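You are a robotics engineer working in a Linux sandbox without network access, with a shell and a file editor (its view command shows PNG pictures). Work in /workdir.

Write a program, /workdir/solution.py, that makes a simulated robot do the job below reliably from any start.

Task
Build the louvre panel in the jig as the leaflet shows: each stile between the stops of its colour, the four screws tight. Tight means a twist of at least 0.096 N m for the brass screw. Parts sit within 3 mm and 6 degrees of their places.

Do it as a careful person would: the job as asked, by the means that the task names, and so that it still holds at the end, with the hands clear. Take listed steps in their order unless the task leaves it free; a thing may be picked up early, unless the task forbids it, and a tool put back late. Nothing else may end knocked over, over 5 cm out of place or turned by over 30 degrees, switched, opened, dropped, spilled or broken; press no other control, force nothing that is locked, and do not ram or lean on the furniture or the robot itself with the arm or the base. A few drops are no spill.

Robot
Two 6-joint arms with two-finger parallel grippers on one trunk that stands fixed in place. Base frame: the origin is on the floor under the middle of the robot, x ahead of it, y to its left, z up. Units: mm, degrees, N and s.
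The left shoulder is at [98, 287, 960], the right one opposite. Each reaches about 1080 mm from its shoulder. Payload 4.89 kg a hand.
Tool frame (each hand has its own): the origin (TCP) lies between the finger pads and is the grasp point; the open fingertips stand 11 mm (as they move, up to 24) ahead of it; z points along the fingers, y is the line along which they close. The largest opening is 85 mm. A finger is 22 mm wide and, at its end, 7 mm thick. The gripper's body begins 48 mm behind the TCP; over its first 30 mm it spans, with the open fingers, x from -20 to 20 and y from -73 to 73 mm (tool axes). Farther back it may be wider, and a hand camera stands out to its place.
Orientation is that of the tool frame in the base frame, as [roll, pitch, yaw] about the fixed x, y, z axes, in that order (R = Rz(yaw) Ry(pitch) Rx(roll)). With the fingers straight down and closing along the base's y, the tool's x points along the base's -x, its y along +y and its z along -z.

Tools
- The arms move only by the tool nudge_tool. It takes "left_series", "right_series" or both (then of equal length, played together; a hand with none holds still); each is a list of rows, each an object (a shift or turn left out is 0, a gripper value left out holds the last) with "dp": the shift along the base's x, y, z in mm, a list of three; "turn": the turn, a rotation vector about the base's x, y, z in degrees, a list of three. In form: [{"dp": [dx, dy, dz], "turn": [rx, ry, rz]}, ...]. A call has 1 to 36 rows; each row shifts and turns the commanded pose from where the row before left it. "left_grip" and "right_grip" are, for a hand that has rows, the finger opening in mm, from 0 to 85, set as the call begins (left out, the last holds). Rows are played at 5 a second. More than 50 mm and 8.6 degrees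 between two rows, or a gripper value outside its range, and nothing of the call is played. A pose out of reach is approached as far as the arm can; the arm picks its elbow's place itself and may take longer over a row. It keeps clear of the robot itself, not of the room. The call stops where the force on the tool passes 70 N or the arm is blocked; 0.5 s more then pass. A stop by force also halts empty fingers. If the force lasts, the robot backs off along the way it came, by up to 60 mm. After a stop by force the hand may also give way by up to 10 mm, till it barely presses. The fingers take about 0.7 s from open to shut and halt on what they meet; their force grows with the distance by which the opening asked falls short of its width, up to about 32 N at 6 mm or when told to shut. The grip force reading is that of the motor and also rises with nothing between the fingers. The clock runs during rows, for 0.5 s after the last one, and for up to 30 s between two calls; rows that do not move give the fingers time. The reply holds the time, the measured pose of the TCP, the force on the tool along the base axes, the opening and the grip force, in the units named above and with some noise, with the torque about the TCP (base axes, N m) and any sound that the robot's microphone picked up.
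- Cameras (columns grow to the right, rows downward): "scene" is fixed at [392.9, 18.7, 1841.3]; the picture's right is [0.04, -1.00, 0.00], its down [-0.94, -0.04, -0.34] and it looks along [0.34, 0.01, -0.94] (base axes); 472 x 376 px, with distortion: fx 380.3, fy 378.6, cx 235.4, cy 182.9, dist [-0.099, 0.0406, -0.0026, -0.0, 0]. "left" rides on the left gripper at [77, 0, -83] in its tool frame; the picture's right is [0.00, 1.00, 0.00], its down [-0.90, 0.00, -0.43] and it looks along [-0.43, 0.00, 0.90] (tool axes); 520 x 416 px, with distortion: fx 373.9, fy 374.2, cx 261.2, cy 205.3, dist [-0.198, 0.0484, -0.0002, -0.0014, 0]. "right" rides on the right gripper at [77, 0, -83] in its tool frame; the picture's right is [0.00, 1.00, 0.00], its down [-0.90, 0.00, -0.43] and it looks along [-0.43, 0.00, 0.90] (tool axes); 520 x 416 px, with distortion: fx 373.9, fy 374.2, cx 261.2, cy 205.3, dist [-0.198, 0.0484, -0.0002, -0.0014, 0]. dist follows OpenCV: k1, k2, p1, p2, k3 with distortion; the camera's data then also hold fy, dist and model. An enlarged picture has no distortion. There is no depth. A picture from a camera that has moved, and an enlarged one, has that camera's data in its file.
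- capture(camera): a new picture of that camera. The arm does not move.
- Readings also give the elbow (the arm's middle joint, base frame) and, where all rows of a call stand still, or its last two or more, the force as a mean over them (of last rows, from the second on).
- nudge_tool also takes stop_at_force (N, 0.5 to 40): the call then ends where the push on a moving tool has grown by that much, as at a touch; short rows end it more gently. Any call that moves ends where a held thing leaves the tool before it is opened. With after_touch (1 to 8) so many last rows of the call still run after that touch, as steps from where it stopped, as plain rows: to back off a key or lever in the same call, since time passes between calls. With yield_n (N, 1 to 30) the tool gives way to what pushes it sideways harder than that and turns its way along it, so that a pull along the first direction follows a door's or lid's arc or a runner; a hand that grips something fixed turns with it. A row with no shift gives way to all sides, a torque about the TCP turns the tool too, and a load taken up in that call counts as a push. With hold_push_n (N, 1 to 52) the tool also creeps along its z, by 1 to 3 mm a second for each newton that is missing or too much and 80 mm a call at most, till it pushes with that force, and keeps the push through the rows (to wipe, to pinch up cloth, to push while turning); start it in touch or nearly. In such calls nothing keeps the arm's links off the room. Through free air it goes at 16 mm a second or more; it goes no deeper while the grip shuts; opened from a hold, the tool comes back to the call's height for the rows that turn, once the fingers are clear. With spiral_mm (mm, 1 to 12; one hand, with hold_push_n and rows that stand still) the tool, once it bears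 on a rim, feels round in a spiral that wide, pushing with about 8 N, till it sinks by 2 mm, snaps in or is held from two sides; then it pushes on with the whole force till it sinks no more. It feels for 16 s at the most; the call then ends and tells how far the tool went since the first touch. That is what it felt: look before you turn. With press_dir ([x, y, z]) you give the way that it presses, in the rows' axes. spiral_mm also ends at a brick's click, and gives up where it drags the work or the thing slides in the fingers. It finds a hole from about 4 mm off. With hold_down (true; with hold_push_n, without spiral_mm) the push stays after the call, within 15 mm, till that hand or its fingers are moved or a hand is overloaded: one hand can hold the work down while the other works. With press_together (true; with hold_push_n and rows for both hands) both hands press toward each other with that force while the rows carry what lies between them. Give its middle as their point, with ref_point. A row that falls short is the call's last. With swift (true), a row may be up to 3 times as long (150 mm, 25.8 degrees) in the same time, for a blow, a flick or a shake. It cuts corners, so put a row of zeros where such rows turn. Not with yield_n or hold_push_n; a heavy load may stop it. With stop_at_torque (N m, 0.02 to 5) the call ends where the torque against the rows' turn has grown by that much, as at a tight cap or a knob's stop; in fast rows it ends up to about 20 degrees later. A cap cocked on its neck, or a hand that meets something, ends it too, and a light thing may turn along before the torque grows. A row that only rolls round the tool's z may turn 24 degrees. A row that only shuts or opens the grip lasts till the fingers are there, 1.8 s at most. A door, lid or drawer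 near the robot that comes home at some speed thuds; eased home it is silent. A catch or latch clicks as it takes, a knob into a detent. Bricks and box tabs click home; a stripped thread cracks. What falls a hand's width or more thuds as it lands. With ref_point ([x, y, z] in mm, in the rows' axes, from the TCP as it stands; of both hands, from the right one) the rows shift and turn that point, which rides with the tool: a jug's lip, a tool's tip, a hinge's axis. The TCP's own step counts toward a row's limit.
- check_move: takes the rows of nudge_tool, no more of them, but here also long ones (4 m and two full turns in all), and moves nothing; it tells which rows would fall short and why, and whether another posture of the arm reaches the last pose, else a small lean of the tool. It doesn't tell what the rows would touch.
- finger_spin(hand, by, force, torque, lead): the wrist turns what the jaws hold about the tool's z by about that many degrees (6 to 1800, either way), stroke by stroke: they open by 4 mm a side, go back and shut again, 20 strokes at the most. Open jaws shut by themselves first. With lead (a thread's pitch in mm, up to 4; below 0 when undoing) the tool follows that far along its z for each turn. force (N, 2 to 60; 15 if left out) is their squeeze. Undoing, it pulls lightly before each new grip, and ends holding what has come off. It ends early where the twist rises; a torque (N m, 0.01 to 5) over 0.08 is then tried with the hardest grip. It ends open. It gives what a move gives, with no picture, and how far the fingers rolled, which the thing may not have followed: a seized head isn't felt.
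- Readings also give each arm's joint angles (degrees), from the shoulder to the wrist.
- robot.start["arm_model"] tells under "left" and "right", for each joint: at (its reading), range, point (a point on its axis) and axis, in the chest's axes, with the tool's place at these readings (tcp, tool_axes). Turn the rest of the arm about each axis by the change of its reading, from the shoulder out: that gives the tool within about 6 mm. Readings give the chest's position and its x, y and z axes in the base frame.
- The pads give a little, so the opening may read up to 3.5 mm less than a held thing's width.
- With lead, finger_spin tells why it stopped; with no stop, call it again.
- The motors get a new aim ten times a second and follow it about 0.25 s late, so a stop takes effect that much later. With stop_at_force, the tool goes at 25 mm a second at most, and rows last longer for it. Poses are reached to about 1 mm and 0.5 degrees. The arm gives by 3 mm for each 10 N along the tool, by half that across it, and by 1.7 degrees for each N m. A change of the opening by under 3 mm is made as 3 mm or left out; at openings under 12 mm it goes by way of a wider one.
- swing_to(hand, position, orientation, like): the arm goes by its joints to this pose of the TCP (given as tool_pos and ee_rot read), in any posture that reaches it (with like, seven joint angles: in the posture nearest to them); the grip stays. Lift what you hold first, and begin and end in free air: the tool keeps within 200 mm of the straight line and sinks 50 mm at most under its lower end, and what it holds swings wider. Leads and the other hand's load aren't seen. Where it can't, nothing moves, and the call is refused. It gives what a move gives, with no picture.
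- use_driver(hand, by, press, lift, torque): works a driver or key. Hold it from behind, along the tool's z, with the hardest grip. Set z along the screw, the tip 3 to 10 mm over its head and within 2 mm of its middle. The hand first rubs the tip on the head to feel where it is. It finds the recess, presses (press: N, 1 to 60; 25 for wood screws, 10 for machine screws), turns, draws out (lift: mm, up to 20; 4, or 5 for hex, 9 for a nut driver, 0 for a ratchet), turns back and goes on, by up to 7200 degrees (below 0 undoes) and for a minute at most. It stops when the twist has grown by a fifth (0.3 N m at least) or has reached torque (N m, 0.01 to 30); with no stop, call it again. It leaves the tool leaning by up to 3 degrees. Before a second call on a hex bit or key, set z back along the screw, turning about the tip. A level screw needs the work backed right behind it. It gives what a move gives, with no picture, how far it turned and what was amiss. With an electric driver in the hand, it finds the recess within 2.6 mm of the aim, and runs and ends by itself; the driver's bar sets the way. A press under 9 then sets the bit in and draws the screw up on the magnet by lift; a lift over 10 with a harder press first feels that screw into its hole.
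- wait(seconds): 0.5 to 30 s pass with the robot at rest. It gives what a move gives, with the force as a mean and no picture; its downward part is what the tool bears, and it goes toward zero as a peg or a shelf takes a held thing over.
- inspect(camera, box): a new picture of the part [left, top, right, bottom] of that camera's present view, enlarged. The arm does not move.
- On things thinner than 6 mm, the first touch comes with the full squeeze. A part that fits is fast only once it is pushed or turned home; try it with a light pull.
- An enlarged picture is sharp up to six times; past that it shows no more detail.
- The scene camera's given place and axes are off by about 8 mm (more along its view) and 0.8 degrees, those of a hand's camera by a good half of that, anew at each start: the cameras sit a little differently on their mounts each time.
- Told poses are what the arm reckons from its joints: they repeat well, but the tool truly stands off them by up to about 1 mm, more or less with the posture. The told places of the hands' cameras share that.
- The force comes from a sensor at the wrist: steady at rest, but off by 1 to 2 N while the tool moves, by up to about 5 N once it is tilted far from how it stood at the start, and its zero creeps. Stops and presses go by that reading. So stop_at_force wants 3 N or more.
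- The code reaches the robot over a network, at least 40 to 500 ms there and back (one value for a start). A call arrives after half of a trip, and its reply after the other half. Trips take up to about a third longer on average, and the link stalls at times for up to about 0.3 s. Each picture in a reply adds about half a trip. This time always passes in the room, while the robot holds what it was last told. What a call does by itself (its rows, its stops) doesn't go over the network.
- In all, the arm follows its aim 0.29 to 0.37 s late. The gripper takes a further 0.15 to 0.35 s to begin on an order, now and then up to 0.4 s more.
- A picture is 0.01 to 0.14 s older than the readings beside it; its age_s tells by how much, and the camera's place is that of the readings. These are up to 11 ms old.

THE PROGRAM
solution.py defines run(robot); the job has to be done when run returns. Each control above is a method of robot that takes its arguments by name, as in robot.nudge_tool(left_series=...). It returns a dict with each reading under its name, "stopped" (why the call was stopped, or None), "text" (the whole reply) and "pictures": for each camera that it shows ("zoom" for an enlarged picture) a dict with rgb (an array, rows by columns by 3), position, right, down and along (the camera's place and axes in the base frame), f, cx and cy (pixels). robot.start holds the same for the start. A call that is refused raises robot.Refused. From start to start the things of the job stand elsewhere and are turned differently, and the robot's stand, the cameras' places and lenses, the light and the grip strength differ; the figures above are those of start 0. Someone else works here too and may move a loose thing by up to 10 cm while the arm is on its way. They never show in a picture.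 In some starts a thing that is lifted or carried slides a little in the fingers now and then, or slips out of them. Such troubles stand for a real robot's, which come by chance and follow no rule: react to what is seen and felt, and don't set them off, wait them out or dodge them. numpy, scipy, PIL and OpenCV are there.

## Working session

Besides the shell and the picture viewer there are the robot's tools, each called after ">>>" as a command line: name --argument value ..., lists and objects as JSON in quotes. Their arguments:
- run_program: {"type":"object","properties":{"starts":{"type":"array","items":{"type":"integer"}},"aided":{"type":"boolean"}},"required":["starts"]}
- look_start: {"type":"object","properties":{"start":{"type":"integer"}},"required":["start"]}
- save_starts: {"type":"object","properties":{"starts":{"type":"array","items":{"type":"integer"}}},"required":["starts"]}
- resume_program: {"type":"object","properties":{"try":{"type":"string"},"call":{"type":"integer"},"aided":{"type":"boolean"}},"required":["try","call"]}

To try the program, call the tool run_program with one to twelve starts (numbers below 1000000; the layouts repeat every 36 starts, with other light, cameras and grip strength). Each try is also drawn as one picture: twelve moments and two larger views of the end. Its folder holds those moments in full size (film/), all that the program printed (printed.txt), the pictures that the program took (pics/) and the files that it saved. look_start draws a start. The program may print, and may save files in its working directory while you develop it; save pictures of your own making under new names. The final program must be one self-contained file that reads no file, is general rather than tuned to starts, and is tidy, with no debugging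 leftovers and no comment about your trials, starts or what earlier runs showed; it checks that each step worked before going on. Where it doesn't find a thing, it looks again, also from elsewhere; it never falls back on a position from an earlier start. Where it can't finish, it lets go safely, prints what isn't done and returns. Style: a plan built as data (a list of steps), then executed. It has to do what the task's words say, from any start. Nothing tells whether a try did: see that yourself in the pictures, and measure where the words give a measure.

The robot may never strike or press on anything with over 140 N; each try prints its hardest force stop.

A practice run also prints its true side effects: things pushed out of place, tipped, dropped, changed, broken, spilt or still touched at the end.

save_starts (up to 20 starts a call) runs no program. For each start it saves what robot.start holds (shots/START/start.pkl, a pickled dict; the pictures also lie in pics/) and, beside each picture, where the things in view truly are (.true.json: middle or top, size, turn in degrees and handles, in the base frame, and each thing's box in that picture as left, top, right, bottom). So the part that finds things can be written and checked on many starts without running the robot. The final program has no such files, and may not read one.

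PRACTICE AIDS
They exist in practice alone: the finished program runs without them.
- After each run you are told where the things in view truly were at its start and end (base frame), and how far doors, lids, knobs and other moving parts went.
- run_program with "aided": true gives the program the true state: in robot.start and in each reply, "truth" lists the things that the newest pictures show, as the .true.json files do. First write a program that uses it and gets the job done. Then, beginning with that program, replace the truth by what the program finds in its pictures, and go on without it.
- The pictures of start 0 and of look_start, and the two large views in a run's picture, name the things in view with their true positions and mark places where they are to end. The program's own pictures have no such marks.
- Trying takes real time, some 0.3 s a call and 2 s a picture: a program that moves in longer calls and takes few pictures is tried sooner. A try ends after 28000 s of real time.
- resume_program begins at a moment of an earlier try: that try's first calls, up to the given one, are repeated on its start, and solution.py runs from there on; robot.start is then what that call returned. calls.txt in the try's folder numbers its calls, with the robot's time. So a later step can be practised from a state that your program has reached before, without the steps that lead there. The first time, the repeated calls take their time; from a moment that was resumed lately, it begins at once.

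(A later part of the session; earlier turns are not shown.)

```bash
cd /workdir && cat src/50* src/60* src/90*
```

```text
# ---------------------------------------------------------------- getting to know the bench

WOODWORK = ["red stile", "blue stile", "rail 1", "rail 2", "bead 1", "bead 2"]
SLATS = [f"slat {k}" for k in range(1, 7)]
RIGHT_SIDE = [(20, -20), (20, -290), (20, -540)]  # the spots that show the jig and the bench to its right
GLANCES = [(0, 0), (70, 90), (-70, -90), (-70, 110), (90, -70)]  # where a search looks instead, try by try


class Shop:
    """The two hands and what they know of the bench."""

    def __init__(self, robot):
        self.robot, self.world = robot, World()
        self.left, self.right = Hand(robot, "left", self.world), Hand(robot, "right", self.world)
        self.left.other, self.right.other = self.right, self.left
        self.seated = set()  # the names of the parts that are in their places
        self.misses = {}  # how far a part was off its place the last time
        self.jig_cleared = False  # whether the jig's plate may serve to lay a part on for a while
        self.block_in_use = True  # whether screws are left in the screw block
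        self.driver_yaw = 0.0  # how the driver is turned when it stands square in its block
        self.tries = 0  # how often the present step has failed

    def spot(self, x, y, z=0.0):
        """A point given in the jig's frame."""
        return apply(self.right.jig, (x, y, z))

    def park(self, hand):
        y = min(400 * SIDE[hand.side], 370 if self.right.jig is None else self.spot(0, 470)[1])  # clear of the wall
        hand.travel_to_any([shift(x, y, z) @ FINGERS_DOWN for x, z in ((520, 1080), (480, 1140))], None if hand.load else 85.0)

    def set_up(self):
        """Finds the jig and calibrates both hand cameras on it."""
        world = self.world
        world.put("unknown", block((700, 1500), (-900, 900), (BENCH, BENCH + 260)), np.eye(4))
        self.park(self.left)
        for centre in ((800, 0), (800, -200), (800, 150), (700, 0)):
            share, jig, _ = find_jig(self.right.look_at((*centre, PLATE), 420), centre)
            if share > 0.6:
                break
        else:
            raise Trouble("the jig is not to be seen")
        self.right.jig = jig
        world.put("unknown", block((-250, 600), (-900, 900), (0, 55)), jig)
        world.put("jig", JIG, jig)
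        world.put("wall", block((-900, 700), (670, 900), (-800, 1000)), jig)
        world.put("leaflet", block((150, 500), (-330, 330), (0, 260)), jig)
        world.put("tools", block((-150, 200), (430, 620), (0, 220)), jig)
        for hand in (self.right, self.left):
            self.calibrate(hand)
            self.park(hand)
        world.poses.update(dict.fromkeys(("jig", "wall", "leaflet", "tools"), self.right.jig))
        world.drop("unknown")
        views = [self.left.look_at(self.spot(120, 250), 400), self.right.look_at(self.spot(120, -130), 400)]
        (score, foot), = Plan(views, 0, self.spot(250, 0), (200, 450)).scan(LEAFLET_FOOT, range(-40, 41, 2), 1)
        note("leaflet", score, foot)  # dev
        if score > 0.6:
            world.put("leaflet", block((-3, 150), (-216, 216), (0, 335)), foot @ turn(y=35))

    def calibrate(self, hand):
        jig, pictures, hand.tint = self.right.jig, [], np.ones(3)
        for x, y, yaw, far, gap in ((0, 0, 0, 350, 85), (-20, 110, -60, 260, 35), (-20, -110, -60, 260, 55),
                                    (-20, -110, 60, 260, 20), (-20, 110, 60, 260, 45)):
            pictures.append(hand.look_at(apply(jig, (x, y, 10)), far, yaw, grip=gap))
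        _, jig, along = fit_jig(pictures[0], jig)
        for view in pictures:
            view.pose = view.told @ shift(z=along)
        hand.mount, hand.jig, quality = calibrate(pictures, jig)
        note("calibrated", hand.side, hand.mount, hand.jig, quality)  # dev
        if quality < 0.75:
            raise Trouble(f"the {hand.side} camera does not agree with the jig")
        hand.tint = tint_from(pictures[0], hand.jig)

    def overview(self, hand, spots, far=420):
        """Views of these spots of the bench; each new try looks from a little elsewhere."""
        self.park(hand.other)
        dx, dy = GLANCES[self.tries % len(GLANCES)]
        return [hand.look_at(self.spot(x + dx, min(y + dy, 480)), far) for x, y in spots]

    def search(self, names, views, centre, half):
        """Finds anew those of the named things that are neither in their places nor in a hand."""
        world = self.world
        loose = [name for name in names if name not in {*self.seated, self.left.held, self.right.held}]
        last = {name: world.poses.pop(name, world.lost.get(name)) for name in loose if name in {*world.poses, *world.lost}}
        for kind, group in itertools.groupby(loose, kind_of):
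            group, others = list(group), world.on_bench()
            found = kind.search(views, self.spot(*centre), half, others, len(group), [last[n] for n in group if n in last])
            moves = [[min(distance(last[name], T)[0], 150) if name in last else 150 + rank for T in found]
                     for rank, name in enumerate(group)]
            for row, column in zip(*linear_sum_assignment(moves)):
                world.put(group[row], kind.shape, found[column])
                note("found", group[row], found[column])  # dev
        world.lost.update({name: T for name, T in last.items() if name not in world.poses})

    def survey_woodwork(self):
        views = self.overview(self.right, RIGHT_SIDE)
        self.search(WOODWORK, views, (40, -260), (300, 500))
        return views

    def survey_supplies(self):
        """Finds what stands to the left of the jig: the drivers in their block, the slats, the screw block."""
        world = self.world
        views = self.overview(self.left, [(0, 290), (90, 460)])
        if self.left.held != "driver":
            views.append(self.left.look_at(self.spot(60, 500, 200), 300, tilt=25))
            self.search(["driver"], views, (50, 480), (240, 200))
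        if "driver" in world.poses:
            top = world.poses["driver"]
            guesses = [flat(*top[:2, 3], BENCH, yaw_of(top) + yaw) @ shift(-HOLDER) for yaw in (0, 180)]
            fit = max((Fit(TOOL_BLOCK, T, views, (5, 5, 0, 0, 0, 12), [(DRIVER, top)]) for T in guesses),
                      key=lambda fit: fit.share)
            note("tool block", fit.share, fit.pose)  # dev
            if fit.share > 0.55:
                world.drop("tools")
                world.put("tool block", TOOL_BLOCK, fit.pose)
                world.put("hand driver", block((-17, 17), (-17, 17), (70, 197)), fit.pose @ shift(-HOLDER))
        self.search([*SLATS, "comb", "screw block"], views, (50, 390), (330, 240))
        if "comb" not in world.poses and all(name in world.poses and name not in self.seated for name in SLATS):
            middle = np.mean([world.poses[name][:2, 3] for name in SLATS], 0)
            world.put("comb", COMB, flat(*middle, BENCH, yaw_of(world.poses[SLATS[0]]) + 90))
        return views

    def hunt(self, hand, name, overview):
        """Finds a part that may have fallen and lie anyhow: where it was last, else where its colour shows."""
        world, shape = self.world, kind_of(name).shape
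        hue, family = ("white", SLATS) if name in SLATS else ("brown", WOODWORK)
        last = [T for T in (world.poses.pop(name, None), world.lost.get(name)) if T is not None]
        alike = [(world.shapes[other], world.poses[other]) for other in [*family, "leaflet"] if other in world.poses]
        plan = Plan(overview, 20, self.spot(20, 200 * SIDE[hand.side]), (240, 460), 4.0, alike)
        patches = plan.scan(outline(hue, 130, 12, 16), range(0, 180, 10), 3, 100.0)
        searched, fits = [], []
        for T in [*last, *(T for score, T in patches if score > 0.2)]:
            centre = np.r_[T[:2, 3], BENCH + 30]
            if all(np.linalg.norm(centre - spot) > 70 for spot in searched) and all(fit.share < 0.75 for fit in fits):
                searched.append(centre)
                with contextlib.suppress(NoWay):
                    views = [hand.look_at(centre, 340, heading(hand.side, centre) + yaw, 24) for yaw in (-50, 0, 50)]
                    fit = find_fallen(shape, hue, views, T, self.spot(-170, 0)[0], world.on_bench(), alike)
                    fits += [fit] if fit else []
                    [keep("hunt " + name, view, T=fit and fit.pose, centre=centre, world=dict(world.poses)) for view in views]  # dev
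                    note("HUNT", name, centre, *((fit.pose, fit.share, fit.support) if fit else ()))  # dev
        if not fits:
            raise Trouble(f"the {name} is not to be seen")
        world.lost[name] = max(fits, key=lambda fit: fit.share).pose
        world.put(name, shape, world.lost[name])

    def locate(self, hand, name, survey):
        """The pose of a loose part, from a close look at it."""
        world, kind = self.world, kind_of(name)
        if self.tries or name not in world.poses:
            overview = survey()
            if name not in world.poses or name in world.lost or self.tries > 2:
                self.hunt(hand, name, overview)
        T = world.poses[name]
        yaw = (yaw_of(T) + 90 * (1 + (name in WOODWORK))) % 180 - 90
        view = hand.look_at(T[:3, 3], 260, yaw, 15, (0, 180, -180, -30, 30, -60, 60, -90, 90))
        keep("pre " + name, view, T=T)  # dev
        if not world.refit(name, [view], kind.slack):
            raise Trouble(f"the {name} is not where it was")
        T = world.poses[name]
        if kind.shape in (BEAD, SLAT) and T[2, 2] < 0:
            T = T @ turn(x=180)
        world.poses[name] = bead_way_round(T, view) if kind.shape is BEAD else T
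        return world.poses[name]

    def free_spots(self, length, width):
        """Poses where a bar of this size has room, the handiest first: on the jig's plate, else on the bench."""
        jig = self.right.jig
        patch = np.array([*itertools.product(np.linspace(-0.5, 0.5, 24) * (length + 16),
                                             np.linspace(-0.5, 0.5, 6) * (width + 26), [0])])

        def roomy(spots):
            room = gaps_to(spread_out(shift(z=9) @ spots, patch), np.zeros(len(patch)), self.world.on_bench())
            order = np.argsort(np.abs(spots[:, 0, 3] - jig[0, 3] + 10) / 40 - np.minimum(room, 9))
            return spots[order][room[order] > 1]

        spots = roomy(np.array([jig @ flat(x, y, 0, 90) for x in (0, -20, 20, 40) for y in (0, -20)]))
        if self.jig_cleared and len(spots):
            return spots
        plan = Plan(self.overview(self.right, RIGHT_SIDE), 0, self.spot(20, -300), (320, 480), 3.0)
        spots = np.array([jig @ flat(x, y, BENCH - PLATE, yaw)
                          for x in range(-140, 201, 17) for y in range(-600, -190, 17) for yaw in range(0, 180, 15)])
        return roomy(spots[plan.at("green", spread_out(spots, patch)).mean(1) > 0.93])


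# ---------------------------------------------------------------- slats
# The grooves slope so that only the right hand can follow them; the left one fetches the slats for it.

def slat_grasps(T):
    """Options near one end of a slat: by its faces where it stands on edge, by its edges where it lies flat."""
    if abs(T[2, 2]) > 0.7:  # the hand leans off the middle to leave room for the other, the more so with its camera inward
        options = bar_grasps(SLAT, T, (20, 13), (-52, -60, -68), (30, 24, 38), 30)
        inward = bar_grasps(SLAT, T, (20, 13), (-60, -68), (38, 46))
    else:
        options = inward = bar_grasps(SLAT, T, (), (-52, -44, -60, -68), range(-24, 41, 8), 8)
    return options + [(cost + 1, width, grasp @ turn(z=180)) for cost, width, grasp in inward]


def pick_slat(shop, name):
    hand, slack = shop.left, (1.5, 2, 1, 1, 0.3, 1)
    T = shop.locate(hand, name, shop.survey_supplies)
    choice = choose_grasp(hand, name, slat_grasps(T), (), 50.0)
    if choice is not None:
        return take(hand, name, choice, slack, 50.0)
    level = turn(x=-np.degrees(np.arctan2(T[2, 1], T[2, 2])))  # a slat that leans comes upright between the closing fingers
    options = [(cost, np.abs(level[:3, 1]) @ SLAT.size, grasp) for cost, _, grasp in slat_grasps(T @ level)]
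    choice = choose_grasp(hand, name, options, (), 50.0, T @ level) if T[2, 2] > 0.55 else None
    if choice is None:
        push_along(hand, name)
        raise Trouble(f"the {name} lies too close to something")
    take(hand, name, (7.0, choice[1], level @ choice[2]), slack, 50.0)
    hand.load = SLAT, hand.load[1] @ level


def find_face(view, tool, held):
    """Of the poses to which a slat can slide between the pads, the one where its face shows as an even patch with a rim."""
    slides = np.array([shift(x, 0, z + 18) for x in range(-16, 17, 2) for z in range(-16, 17, 2)])
    swings = np.array([turn(y=swing) @ shift(z=-18) for swing in np.arange(-18, 18.1, 1.2)])
    poses = (tool @ slides[:, None] @ swings @ held).reshape(-1, 4, 4)
    y = 3.4 * np.sign(apply(inverse(tool @ held), view.pose[:3, 3])[1])
    ends = [[(s * x, y, z) for x in (86.5, 82, 60)] for s in (-1, 1) for z in range(-15, 16, 5)]
    sides = [[(x, y, s * z) for z in (21, 16.5, 0)] for s in (-1, 1) for x in range(-75, 76, 15)]
    pixels = view.project(spread_out(poses, np.reshape(ends + sides, (-1, 3))))
    outer, inner, deep = np.moveaxis(view.sample(pixels).reshape(len(poses), -1, 3, 3), 2, 0)
    seen = view.sample(pixels, view.free()).reshape(len(poses), -1, 3).min(2)
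    merits = np.linalg.norm(inner - outer, axis=2) ** 0.5 - np.linalg.norm(inner - deep, axis=2) ** 0.5
    return poses[np.argmax(np.sum(merits * seen, 1) / (seen.sum(1) + 1))]


def watch_load(hand, far, yaw, tilt):
    """The other hand's view of the slat in this hand, and the slat's pose in it."""
    guess = hand.pose @ hand.load[1]
    view = hand.other.look_at(guess[:3, 3], far, yaw, tilt, (0, 15, -15, 30, -30), grip=50.0)
    view.blinds.append((gripper_shape(hand.gap), hand.pose))
    fit = Fit(SLAT, find_face(view, hand.pose, hand.load[1]), [view], (2.5, 0.3, 2.5, 0.5, 2, 0.5))
    keep("watch", view, T=fit.pose)  # dev
    note("watch", fit.share, fit.support, np.r_[difference(np.eye(4), inverse(guess) @ fit.pose)])  # dev
    if fit.share < 0.55:
        raise Trouble(f"the slat has shifted in the {hand.side} hand")
    view.blinds.append((SLAT, fit.pose))
    return view, fit.pose


def meeting(shop):
    """Where over the jig to pass the slat on, and its pose in the left hand for that."""
    left, right = shop.left, shop.right
    helds = [T for T in (left.load[1] @ half for half in HALF_TURNS) if inverse(T)[0, 3] > 0]
    options = [(right.jig @ flat(x, y, 125, yaw) @ turn(x=roll), held)
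               for x, y in ((-20, -20), (-50, 20)) for yaw in (90, 70, 110, 180, 0)
               for roll in range(-45, 46, 15) for held in helds]
    places, helds = (np.array(part) for part in zip(*options))
    costs = np.arange(len(options)) * 0.02 + shop.world.qualms(places)
    for hand, poses in ((left, places @ np.linalg.inv(helds)), (right, places @ FINGERS_DOWN)):
        costs += hand.price(poses, 50.0) + 10 * (1 + poses[:, 2, 2]) ** 2
    for yaw in (-6, 6):  # the right hand must get there even if the slat is held askew
        costs += right.price(places @ flat(-30, 0, 55, yaw) @ FINGERS_DOWN, 22.0, rise=0.0) / 2
    note("meeting", costs.min(), options[costs.argmin()][0])  # dev
    return options[costs.argmin()]


def hand_over(shop, depth):
    """Passes the slat from the left hand to the right one, which grips it so deep."""
    left, right = shop.left, shop.right
    shop.park(right)
    place, held = meeting(shop)
    left.load = SLAT, held
    shop.world.snags.append(place)  # so that a new try meets elsewhere
    left.travel(place @ inverse(held))
    _, slat = watch_load(left, 210, (yaw_of(place) - 25) % 180 - 45, 45)
    left.load = SLAT, inverse(left.pose) @ slat
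    grasps = np.array([grasp_pose(7, 19 - depth, offset, 0, 0) for offset in range(-20, -57, -6)])
    pass_on(left, 7.0, grasps[np.minimum(right.room(slat @ grasps, 22.0, skip=("other load",)), 5).argmax()])


def slide_down(hand, length, force):
    """Goes along the grooves by whole steps of the arm. Tells whether it met something."""
    steps = int(round(length / np.sqrt(2)))
    marks = [*range(2, abs(steps), 2), abs(steps)]
    return hand.play([moved(hand.aim, np.sign(steps) * k * np.array([0, 1, -1])) for k in marks], stop_at_force=force)


def sight_slat(shop):
    """Brings the slat's pose in the right hand up to date; the left camera sees its face, and so how it has slid.

    Tells how far across the grooves the right camera sees the panel off its known place."""
    hand = shop.right
    view, seen = watch_load(hand, 230, -90, 45)
    guess = hand.pose @ hand.load[1]
    (x, _, z), (_, pitch, _) = difference(np.eye(4), inverse(guess) @ inverse(panel_offset(shop, view)) @ seen)
    hand.load = SLAT, nudged(hand.load[1], (x, 0, z, 0, pitch, 0))
    note("sight", np.array([x, z, pitch]))  # dev
    return panel_offset(shop, hand.look())[:3, 3] @ guess[:3, 1]


def enter_slat(shop, place):
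    """Slides the slat into its grooves as far as the fingers can follow, and lets go. Tells how far it has yet to go."""
    hand = shop.right

    def short():
        return (inverse(seat) @ hand.pose @ hand.load[1])[2, 3]

    shop.park(shop.left)
    hand.travel(place @ shift(z=66) @ inverse(hand.load[1]))
    for dx, dy in SEARCH:
        seat = place @ shift(y=sight_slat(shop))
        goals = np.array([seat @ shift(dx, 0.9 * dy, z) @ inverse(hand.load[1]) for z in range(12, 55)])
        stop = 12 + np.argmax(np.r_[hand.room(goals[:16], 11.0) > 0.5, True])
        hand.line(goals[-1], 6)
        hand.settle(goals[-1])
        note("slat at", dx, dy, stop, (inverse(seat) @ hand.pose @ hand.load[1]))  # dev
        slide_down(hand, short() - stop, 4.0)
        left_to_go = short()
        note("slid", left_to_go, hand.force, hand.torque)  # dev
        if left_to_go < 30.5:
            hand.release(11)
            slide_down(hand, -18, 15.0)
            return left_to_go
        slide_down(hand, left_to_go - 54, 15.0)
    raise Trouble("the slat does not enter its grooves")


def push_slat(shop, place, out):
    """Pushes a slat that stands out by so much to the ends of its grooves, with the shut fingertips."""
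    hand, push = shop.right, place @ shift(y=4) @ grasp_pose(0, 19, -10, 0, 0)
    hand.travel(push @ shift(z=-out - 8), 0.0)
    slide_down(hand, out + 9, 5.0)
    note("pushed", (inverse(push) @ hand.pose)[:3, 3], hand.force)  # dev
    hand.line(hand.aim @ shift(z=-50), 15)


def slat_in_grooves(shop, name, place):
    """Looks for a slat in the grooves. Tells how far its ends are off their places, or None if there is none."""
    world = shop.world
    shop.park(shop.left)
    view = view_panel(shop, min(apply(inverse(shop.right.jig), place[:3, 3])[1] - 45, 0) + (0, -20, 20)[shop.tries % 3])
    fits = [Fit(SLAT, place @ shift(z=out), [view], (2, 0.5, 5, 1, 2, 0.3), world.things(skip=(name,)))
            for out in (0, 10, 20, 30)]
    fit = max(fits, key=lambda fit: fit.share - 0.1 * (fit is not fits[0]))
    note("MISS", name, np.array([fit.share for fit in fits]), miss_of(fit.pose, place, 80).ravel())  # dev
    edge = view.sample(view.project(apply(fit.pose, [(x, 0, 18.7) for x in range(-70, 71, 5)]))[None])
    if fit.share < 0.55 or hues(edge)["white"].mean() < 0.5 or abs((inverse(place) @ fit.pose)[1, 3]) > 2.5:
        return None
    world.put(name, SLAT, fit.pose)
    return miss_of(fit.pose, place, 80)


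def fit_slat(shop, name, y, depth):
    def place():
        return between_stiles(shop, y, 19) @ turn(x=45)

    held = name in (shop.left.held, shop.right.held)
    miss = slat_in_grooves(shop, name, place()) if shop.tries and not held else None
    if miss is not None:
        push_slat(shop, place(), np.linalg.norm(miss, axis=1).max())
    else:
        if not held:
            shop.park(shop.right)
            pick_slat(shop, name)
        if shop.right.held != name:
            hand_over(shop, depth)
        out = enter_slat(shop, place())
        shop.world.lost[name] = place()
        push_slat(shop, place(), out)
    miss = slat_in_grooves(shop, name, place())
    if miss is None or miss[:, 2].max() > 1.8 or np.linalg.norm(miss, axis=1).max() > 3.5:
        raise Trouble("the slat is not home")
    shop.seated.add(name)


# ---------------------------------------------------------------- the plan

def park_hands(shop):
    shop.park(shop.left)
    shop.park(shop.right)


PLAN = [
    ("find the jig", Shop.set_up),
    ("find the slats, screws and tools", Shop.survey_supplies),
    ("clear the jig", clear_jig),
    ("lay the red stile", fit_woodwork, "red stile", stile_seats, -1),
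    ("lay the blue stile", fit_woodwork, "blue stile", stile_seats, 1),
    ("fit the left rail", fit_woodwork, "rail 1", rail_seats, 1),
    ("fit the right rail", fit_woodwork, "rail 2", rail_seats, -1),
    *((f"slide in {name}", fit_slat, name, y, 15 if y > -80 else 9) for name, y in zip(SLATS, range(80, -81, -32))),
    ("lay the far bead", fit_woodwork, "bead 1", bead_seats, 1),
    ("lay the near bead", fit_woodwork, "bead 2", bead_seats, -1),
    *((f"stand {name} in its hole", fit_screw, name, *corner)
      for name, corner in zip(SCREWS, itertools.product((1, -1), (-1, 1)))),
    *((f"tighten {name}", tighten, name) for name in SCREWS),
    ("put the driver back", put_driver_back),
    ("clear the hands", park_hands),
]
TRIES = 12


def back_off(shop):
    """After a trouble: checks what the hands hold, and raises those that are close to something."""
    for hand in (shop.left, shop.right):
        hand.rest()
        hand.aim = hand.pose
        if not hand.held and hand.room([hand.pose], 85.0)[0] < 10:
            hand.line(moved(hand.aim, 45 * way_out(hand.aim)), 15, stop_at_force=15)


def attempt(shop, title, action, *details):
    """Does a step, trying again after a trouble. Tells whether it is done."""
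    shop.world.snags.clear()
    for shop.tries in range(TRIES):
        try:
            if shop.tries:
                back_off(shop)
            action(shop, *details)
            return True
        except (Trouble, shop.robot.Refused) as trouble:
            print(f"{title}: {trouble}")
            note("TROUBLE", title, trouble, shop.left.reply["stopped"], shop.right.reply["stopped"])  # dev
    return False


def let_go(shop):
    """Lowers what the hands still hold until it rests on something, and releases it."""
    for hand in (shop.left, shop.right):
        if hand.held == "driver":
            put_driver_back(shop)
        elif hand.held:
            hand.slide((0, 0, BENCH - hand.pose[2, 3]), 4.0)
            leave(hand)
    park_hands(shop)


def run(robot):
    shop = Shop(robot)
    for number, step in enumerate(PLAN):
        if not attempt(shop, *step):
            attempt(shop, "let go", let_go)
            print("Not done: " + "; ".join(title for title, *_ in PLAN[number:]))
            return
    print("The panel is built.")
```

```bash
cd /workdir && cat src/55*
```

```text
# ---------------------------------------------------------------- picking up and setting down

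HEAVIEST = 1e-5  # the most that a part weighs, in N for each cubic mm of the box round it


def grasp_pose(width, low, offset, tilt, flip):
    """The tool's pose in a part's frame: across its y, leaning along it, the pads' lowest corner at height low."""
    lean = np.radians(tilt)
    anchor = shift(offset, 0, low + 8 * np.cos(lean) + 11 * abs(np.sin(lean)))
    return anchor @ turn(z=flip) @ turn(y=-tilt) @ FINGERS_DOWN @ shift(z=8 - fingertip(width))


def bar_grasps(shape, T, depths, offsets, tilts, lean=0):
    """(cost, width, grasp) options across a bar that lies at this pose; the first depths and offsets are liked best."""
    R = upright(T)
    _, width, height = np.abs(shape.size @ R[:3, :3]).round()
    depths = [height - 0.9, height - 3] if height < 12 else depths
    return [(abs(tilt - lean) / 8 + abs(abs(offset) - abs(offsets[0])) / 12 + 2.5 * rank, width,
             R @ turn(z=flip) @ grasp_pose(width, height / 2 - depth, offset, tilt, 0))
            for rank, depth in enumerate(depths) for flip in (0, 180) for tilt in tilts for offset in offsets]


def choose_grasp(hand, name, options, seats, rise=60.0, T=None, limit=NO_WAY):
    """Of (cost, width, grasp) options, the best one where the part is, or at T, and at some seat: (width, opening, grasp)."""
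    best, T = (limit, None), hand.world.poses[name] if T is None else T
    small = kind_of(name).shape is SCREW
    skip, floor = (name,), lying_flat(T)[2, 3] - 2 if small else 0.0
    for width in sorted({option[1] for option in options}):
        costs, _, grasps = (np.array(part) for part in zip(*[option for option in options if option[1] == width]))
        if len(seats):
            costs = costs + np.min([hand.price(seat @ grasps, width + 4, skip, rise, floor) for seat in seats], 0)
        hovers = np.array([shift(*rise * way_out(tool)) @ tool for tool in T @ grasps])
        costs = costs + hand.world.qualms(T @ grasps)
        costs = costs + NO_WAY * (hand.room(hovers, width + 5, None, (name, "other hand"), floor) < -0.5)
        if small:  # nothing else may come between the closing fingers
            costs = costs + NO_WAY * (hand.room(T @ grasps, 4.0, None, (name, "other hand"), floor) < -0.5)
        for spare, extra in ((10, 0.0), (5, 1.5)):
            total = costs + extra + hand.price(T @ grasps, width + spare, skip, rise, floor)
            if total.min() < best[0]:
                best = total.min(), (width, width + spare, grasps[total.argmin()])
    note("grasp", name, best[0], *(best[1] or ()))  # dev
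    return best[1]


def way_out(tool):
    """The steepest way up between the pads of a tool at this pose."""
    across = tool[:3, 1]
    return unit((0, 0, 1.001) - across * across[2])


def between_pads(measured, grasp):
    """A load's pose in the tool frame: as measured, but square and midway between the pads."""
    (x, _, z), (_, pitch, _) = difference(inverse(grasp), measured)
    return moved(inverse(grasp), (x, 0, z), (0, pitch, 0))


def take(hand, name, choice, slack, rise=60.0, touch=False):
    """Grips a thing as chosen, after a last look from above, and lifts it.

    With touch, the thing is small: the fingers feel for the bench first, and it may turn between them."""
    if choice is None:
        raise Trouble(f"there is no way to grip the {name}")
    world, (width, opening, grasp) = hand.world, choice
    up = way_out(world.poses[name] @ grasp)
    world.snags.append(world.poses[name] @ grasp)
    hand.travel(moved(world.poses[name] @ grasp, rise * up), opening)
    view, idle = hand.look(), hand.force[2]
    twist = hand.torque  # dev
    keep("hover " + name, view, T=world.poses[name])  # dev
    if not world.refit(name, [view], slack):
        raise Trouble(f"the {name} does not show where it was")
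    goal = world.poses[name] @ grasp
    hand.settle(moved(goal, np.round(rise * up)))
    if not hand.slide((4 * touch - rise) * up, 6.0) and touch:
        hand.slide((0, 0, -7), 3.0, 1.0)
    if distance(hand.pose, goal)[0] < 3.2:
        hand.grip(0)
    note("gripped", hand.gap, hand.force, np.r_[difference(goal, hand.pose)])  # dev
    if not (3.0 if touch else width - 3.5) < hand.gap < width + 3.5:
        hand.grip(max(opening, hand.gap + 5))
        hand.line(moved(hand.aim, rise * up), 15)
        raise Trouble(f"the fingers did not close on the {name}")
    hand.held, hand.load = name, (world.shapes[name], between_pads(inverse(hand.pose) @ world.poses[name], grasp))
    world.drop(name)
    world.lost.pop(name, None)
    world.snags.pop()
    if hand.line(above(hand.aim, 15), 5) or hand.line(above(hand.aim, rise - 15), 15):
        raise Trouble(f"the {name} did not come up")
    hand.rest()
    note("weight", name, idle - hand.force[2], np.linalg.norm(twist - hand.torque))  # dev
    if idle - hand.force[2] > 1.6 + HEAVIEST * np.prod(hand.load[0].size):
        hand.slide((0, 0, -rise), 6.0, 2.0)
        world.snags.append(goal)
        leave(hand, rise)
        raise Trouble(f"something else came up with the {name}")


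def fit_slid(hand, tool, views, slack):
    """The fit of a hand's load, with its tool at this pose. If need be, it is sought further down between the pads."""
    shape, held = hand.load
    best = Fit(shape, tool @ held, views, slack)
    if best.share < 0.5 or (best.support < 0.7 and shape is not SCREW):
        pinch, enough = tool @ shift(z=fingertip(hand.gap) - 5), best.share + best.support + 0.25
        for sag, swing in itertools.product(np.arange(5) * slack[2], (0, -8, 8, -16, 16)):
            T = moved(pinch, -sag * way_out(tool), swing * tool[:3, 1]) @ inverse(pinch) @ tool @ held
            fit = Fit(shape, T, views, slack)
            if fit.share + fit.support > enough:
                best, enough = fit, fit.share + fit.support + 0.05
    return best


def check_load(hand, view, slack):
    """Brings the load's pose in the fingers up to date from a view of the hand's own camera."""
    shape, fit = hand.load[0], fit_slid(hand, view.tool, [view], slack)
    keep("load " + hand.held, view, T=fit.pose)  # dev
    note("load", hand.gap, fit.share, fit.support, np.r_[difference(view.tool @ hand.load[1], fit.pose)])  # dev
    if fit.share < 0.5:
        raise Trouble(f"the {hand.held} has shifted in the fingers")
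    hand.load = shape, inverse(view.tool) @ fit.pose
    view.blinds[1] = shape, fit.pose


def best_seat(hand, seats, rise=60.0):
    """The number of the seat that the hand reaches best with its load."""
    prices = hand.price(np.array(seats) @ inverse(hand.load[1]), hand.gap + 4, rise=rise)
    if prices.min() >= NO_WAY:
        raise Trouble(f"the {hand.held} cannot be brought to its place as it is held")
    return prices.argmin()


def lower(hand, goal, mouth):
    """Lowers the load to the goal's height, most gently between the two heights of mouth. Tells how far short it stays.

    A part that is caught at one end turns in the fingers at a light push, so a twist ends the descent too."""
    stages = (mouth[0], 6.0, 3.0), (mouth[1], 3.5, 0.5), (5, 6.0, 3.0), (-4, 6.0, 1.0)
    idle, before, short = hand.torque, np.inf, hand.pose[2, 3] - goal[2, 3]
    while 1.0 < short < before - 1.2 and np.linalg.norm(hand.torque - idle) < 0.25:
        height, force, step = next(stage for stage in stages if short > stage[0] + 2)
        hand.slide((0, 0, height - short), force, step)
        before, short = short, hand.pose[2, 3] - goal[2, 3]
        note("down", hand.force, hand.torque - idle, np.r_[difference(goal, hand.pose)])  # dev
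    return short


def leave(hand, rise=60.0):
    """Lets go of the load where it stands, and draws the fingers off it."""
    shape, held = hand.load
    hand.world.put(hand.held, shape, hand.pose @ held)
    hand.release(hand.gap + 6)
    hand.line(moved(hand.aim, rise * way_out(hand.aim)), 15)


def set_down(hand, rests):
    """Sets the load down gently at the first of these poses that it can be brought to."""
    hand.travel_to_any(shift(z=60) @ np.array(rests[:6]) @ inverse(hand.load[1]))
    if not hand.slide((0, 0, -52), 4.0):
        hand.slide((0, 0, -14), 3.0, 1.0)
    note("set down", hand.held, hand.force, hand.pose @ hand.load[1])  # dev
    leave(hand)


def pass_on(giver, width, grasp):
    """The other hand takes the giver's load with this grasp, and the giver draws back."""
    taker, (shape, held) = giver.other, giver.load
    T = giver.pose @ held
    goal = T @ grasp
    taker.travel(goal @ shift(z=-36), width + 15)
    taker.settle(goal @ shift(z=-36))
    if not taker.slide(goal[:3, 3] - taker.pose[:3, 3], 4.0):
        taker.settle(goal)
        taker.grip(0)
    note("taken over", taker.gap, taker.force, taker.torque, np.r_[difference(goal, taker.pose)])  # dev
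    if abs(taker.gap - width) > 3:
        taker.grip(width + 15)
        taker.line(taker.aim @ shift(z=-36))
        raise Trouble(f"the {taker.side} hand did not get the {giver.held}")
    taker.held, taker.load = giver.held, (shape, between_pads(inverse(taker.pose) @ T, grasp))
    giver.release(round(giver.gap) + 15)
    giver.line(giver.aim @ shift(z=-60), 20)


# ---------------------------------------------------------------- stiles, rails and beads

GRIP_SLACK = (1.5, 3, 1, 0.3, 0.3, 1)
LOAD_SLACK = (6, 0.4, 5, 0.4, 6, 0.4)
SEARCH = [(0, 0), (-1, 0), (1, 0), (0, 1), (0, -1), (0, 0), (-2, 0), (2, 0)]  # the shifts tried where a part does not go in
WIDE_SEARCH = [*SEARCH, (1, 1), (-1, -1), (1, -1), (-1, 1), (0, 2), (0, -2)]


def woodwork_grasps(shape, T, depths=(25, 18, 12), reach=3):
    offsets = np.array(sorted(range(-reach, reach + 1), key=abs)) * 0.08 * shape.size[0]
    return bar_grasps(shape, T, depths, offsets, range(-40, 41, 8))


def rests_for(shop, shape, T):
    """Poses on free spots for a bar, with the face up that is uppermost at this pose."""
    R = upright(T)
    length, width, height = np.abs(shape.size @ R[:3, :3])
    rests = [spot @ flat(0, 0, height / 2, yaw) @ inverse(R) for spot in shop.free_spots(length, width) for yaw in (0, 180)]
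    if not rests:
        raise Trouble("there is no room to lay the part down")
    return np.array(rests)


def push_along(hand, name):
    """With the shut fingertips, pushes a bar that lies close beside something along its length, so that an end comes free."""
    world, options = hand.world, []
    shape, T = world.shapes[name], world.poses[name]
    skin = apply(T, shape.skin)
    bottom = skin[:, 2].min()
    for way in (T[:3, 0] * (1, 1, 0), T[:3, 0] * (-1, -1, 0)):
        room = gaps_to((skin + 55 * way)[None], np.zeros(len(skin)), world.things(skip=(name,)), bottom + 2)[0]
        cost = 3 * max(-room, 0) + NO_WAY * (apply(inverse(hand.jig), T[:3, 3] + 55 * way)[0] < -130)
        behind = flat(*(T[:3, 3] - (shape.size[0] / 2 + 25) * way)[:2], bottom + 3, yaw_of(T))
        ways = [*itertools.product((0, -5, 5, -10, 10), range(-30, 31, 10), range(0, 360, 90))]
        starts = np.array([behind @ shift(0, aside, abs(lean) / 5) @ turn(y=lean) @ turn(z=spin) for aside, lean, spin in ways])
        starts = starts @ FINGERS_DOWN @ shift(z=-fingertip(0))
        costs = np.max([hand.price(shift(*far * way) @ starts, 0.0, (name,)) for far in (0, 25, 50, 70)], 0)
        costs += cost + np.abs(ways) @ (0.4, 0.125, 0)
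        options.append((costs.min(), starts[costs.argmin()], way))
    cost, start, way = min(options, key=lambda option: option[0])
    note("PUSH", cost, start, way)  # dev
    if cost < NO_WAY:
        hand.travel(above(start, 60), 0.0)
        if not hand.slide((0, 0, -60), 4.0):
            hand.slide(70 * way, 8.0)
        hand.line(moved(hand.aim, (0, 0, 60) - 10 * way), 15)
        world.lost[name] = shift(*45 * way) @ T


def lay_aside(shop, hand, name, seats=()):
    """Lays a part on a free spot, if possible on one from where it can be brought to one of the seats."""
    shape = kind_of(name).shape
    T = FINGERS_DOWN @ hand.load[1] if hand.held else shop.world.poses[name]
    rests = rests_for(shop, shape, T)
    if not hand.held:
        choice = choose_grasp(hand, name, woodwork_grasps(shape, T, (18, 12), 5), ())
        if choice is None:
            push_along(hand, name)
        take(hand, name, choice, GRIP_SLACK)
    prices = hand.price(rests @ inverse(hand.load[1]), hand.gap + 6) + np.linspace(0, 3, len(rests))
    rests = rests[np.argsort(prices)[:np.sum(prices < NO_WAY)]]
    if len(seats):
        options = woodwork_grasps(shape, np.eye(4), (18,))
        tried = rests[::max(1, len(rests) // 60)][:40]
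        rests = [*itertools.islice((T for T in tried if choose_grasp(hand, name, options, seats, T=T)), 3), *rests]
    set_down(hand, rests)


def turn_over(shop, name):
    """Gives a bar that lies on its side or its back a quarter turn: the left hand takes it by its other faces and lays it down.

    One that cannot be gripped near its middle is only moved into the open."""
    left, right, world, shape = shop.left, shop.right, shop.world, kind_of(name).shape
    R = upright(world.poses[name])
    options = bar_grasps(shape, world.poses[name], (18, 12), (-25, 25, -35, 35, -15, 15), range(-40, 41, 8))
    choice = choose_grasp(right, name, options, ())
    if choice is None:
        return lay_aside(shop, right, name)
    take(right, name, choice, GRIP_SLACK)
    pinch, width = apply(inverse(right.load[1]), (0, 0, 15))[0], abs(shape.size @ R[:3, 2])
    options = [(right.jig @ flat(-20, 0, 90, yaw) @ inverse(R @ turn(x=roll / 2)),
                R @ turn(x=roll) @ grasp_pose(width, 0, pinch - np.copysign(60, pinch), 0, flip))
               for roll in (-90, 90) if (R @ turn(x=roll))[2, 2] > -0.5 for yaw in range(0, 360, 15) for flip in (0, 180)]
    places, grasps = (np.array(part) for part in zip(*options))
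    costs = right.price(places @ inverse(right.load[1]), 70.0) + left.price(places @ grasps, 70.0) + (places @ grasps)[:, 0, 0]
    note("TURN", costs.min(), places[costs.argmin()], grasps[costs.argmin()])  # dev
    right.travel(places[costs.argmin()] @ inverse(right.load[1]))
    check_load(right, right.look(), LOAD_SLACK)
    pass_on(right, width, grasps[costs.argmin()])
    shop.park(right)
    lay_aside(shop, left, name)
    world.lost[name] = world.poses[name]
    shop.park(left)


def pick_woodwork(shop, name, seats):
    hand = shop.right
    for _ in range(5):
        T = shop.locate(hand, name, shop.survey_woodwork)
        if upright(T)[2, 2] < 0.5:
            turn_over(shop, name)
            continue
        choice = choose_grasp(hand, name, woodwork_grasps(kind_of(name).shape, T), seats)
        if choice is not None:
            return take(hand, name, choice, GRIP_SLACK)
        lay_aside(shop, hand, name, seats)
    raise Trouble(f"the {name} does not come to lie where it can be taken")


def clear_jig(shop):
    """Looks for the woodwork, and moves what lies on the jig to the bench."""
    hand, world = shop.right, shop.world
    if hand.held:
        lay_aside(shop, hand, hand.held)
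    overview = shop.survey_woodwork()
    for name in WOODWORK:
        if name not in world.poses:
            shop.hunt(hand, name, overview)
    for name in WOODWORK:
        if np.all(np.abs(apply(inverse(hand.jig) @ world.poses[name], world.shapes[name].skin)[:, :2]) < (118, 150), 1).any():
            shop.locate(hand, name, shop.survey_woodwork)
            lay_aside(shop, hand, name)
    shop.jig_cleared = True


def between_stiles(shop, y, z):
    """The pose midway between the stiles as they lie, at y along the panel and z over the plate."""
    near, far = (apply(shop.world.poses[name], (x, 5, 0))[:2] for name, x in (("red stile", -y), ("blue stile", y)))
    return flat(*(near + far) / 2, PLATE + z, np.degrees(np.arctan2(*(far - near)[::-1])))


def stile_seats(shop, side):
    return [shop.right.jig @ flat(90 * side, 0, 18, 90 * side)]


def rail_seats(shop, side):
    return [between_stiles(shop, 120 * side, 18) @ turn(z=flip) for flip in (0, 180)]


def bead_seats(shop, side):
    return [shop.world.poses["blue stile" if side > 0 else "red stile"] @ shift(z=22)]


def view_panel(shop, y=0.0, stiles=True):
    """Looks down on the panel at y and, unless told not to, brings the stiles' poses up to date."""
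    view = shop.right.look_at(shop.spot(0, y, 30), 300)
    keep("panel", view)  # dev
    for name in sorted(shop.seated & {"red stile", "blue stile"}) if stiles else ():
        shop.world.refit(name, [view], (2, 1, 2, 0.2, 0.2, 0.5))
    return view


def panel_offset(shop, view):
    """How far off its known place the panel shows from here. What the hand holds shows just as far off."""
    world, offsets = shop.world, [(np.inf, np.zeros(3))]
    for name in ("red stile", "blue stile"):
        fit = Fit(world.shapes[name], world.poses[name], [view], (2, 1.5, 2, 0.3, 0.3, 0.2), world.things(skip=(name,)))
        note("offset", name, fit.share, fit.spread, difference(world.poses[name], fit.pose)[0])  # dev
        if fit.share > 0.6:
            offsets.append((fit.spread[0], difference(world.poses[name], fit.pose)[0]))
    return shift(*min(offsets, key=lambda offset: offset[0])[1])


def snug_down(hand, goal, out, mouth):
    """Lowers a stile or a bead a little inboard, then brings it against the jig's outer stops. Tells how far short it stays."""
    hand.settle(above(moved(goal, -2 * out), hand.pose[2, 3] - goal[2, 3]))
    short = lower(hand, goal, mouth)
    if short > 4.5:
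        return short
    hand.line(above(hand.aim, 2), 2)
    hand.slide(5 * out, 3.0, 0.5)
    note("against", hand.force, np.r_[difference(goal, hand.pose)])  # dev
    return lower(hand, goal, mouth)


def miss_of(T, seat, reach):
    """How far a part's two ends, so far from its middle, are off their places."""
    ends = [(-reach, 0, 0), (reach, 0, 0)]
    return apply(T, ends) - apply(seat, ends)


def fit_woodwork(shop, name, seats_of, side):
    hand, world = shop.right, shop.world
    for holder in (hand, shop.left):
        if holder.held:
            shop.park(holder.other)
            lay_aside(shop, holder, name, seats_of(shop, side) if holder is hand else ())
    shop.park(shop.left)
    pick_woodwork(shop, name, seats_of(shop, side))
    way = best_seat(hand, seats_of(shop, side))
    seat = seats_of(shop, side)[way]
    along, out = seat[:3, 0], -seat[:3, 1]
    for dx, dy in SEARCH:
        hand.travel(above(seat @ inverse(hand.load[1]), 62))
        view = hand.look()
        check_load(hand, view, LOAD_SLACK)
        best_seat(hand, [seat])
        if seats_of is rail_seats:
            goal = panel_offset(shop, view) @ seat @ shift(dx, dy) @ inverse(hand.load[1])
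            hand.settle(above(goal, 62))
            short = lower(hand, goal, (39, 28))
        else:
            goal = seat @ shift(1.5 * dx - shop.misses.get(name, 0.0), dy) @ inverse(hand.load[1])
            short = snug_down(hand, goal, out, (46, 38) if seats_of is stile_seats else (11, 4))
        if short < 2.2:
            break
        hand.line(above(hand.aim, 62 - short), 10)
    else:
        raise Trouble(f"the {name} does not go down into its place")
    leave(hand)
    view = view_panel(shop, stiles=seats_of is not bead_seats)
    if not world.refit(name, [view], (4, 3, 2, 0.5, 1, 1.5)):
        raise Trouble(f"the {name} is not to be seen in its place")
    miss = miss_of(world.poses[name], seats_of(shop, side)[way], HOLE_X)
    note("MISS", name, miss.ravel())  # dev
    allowed = 1.5 + 0.15 * shop.tries if seats_of is bead_seats else 2.3
    if abs(miss.mean(0) @ along) > allowed or np.abs(miss).max() > 2.5:
        shop.misses[name] = shop.misses.get(name, 0.0) + np.clip(0.7 * miss.mean(0) @ along, -1, 1)
        raise Trouble(f"the {name} is not quite in its place")
    shop.seated.add(name)
```

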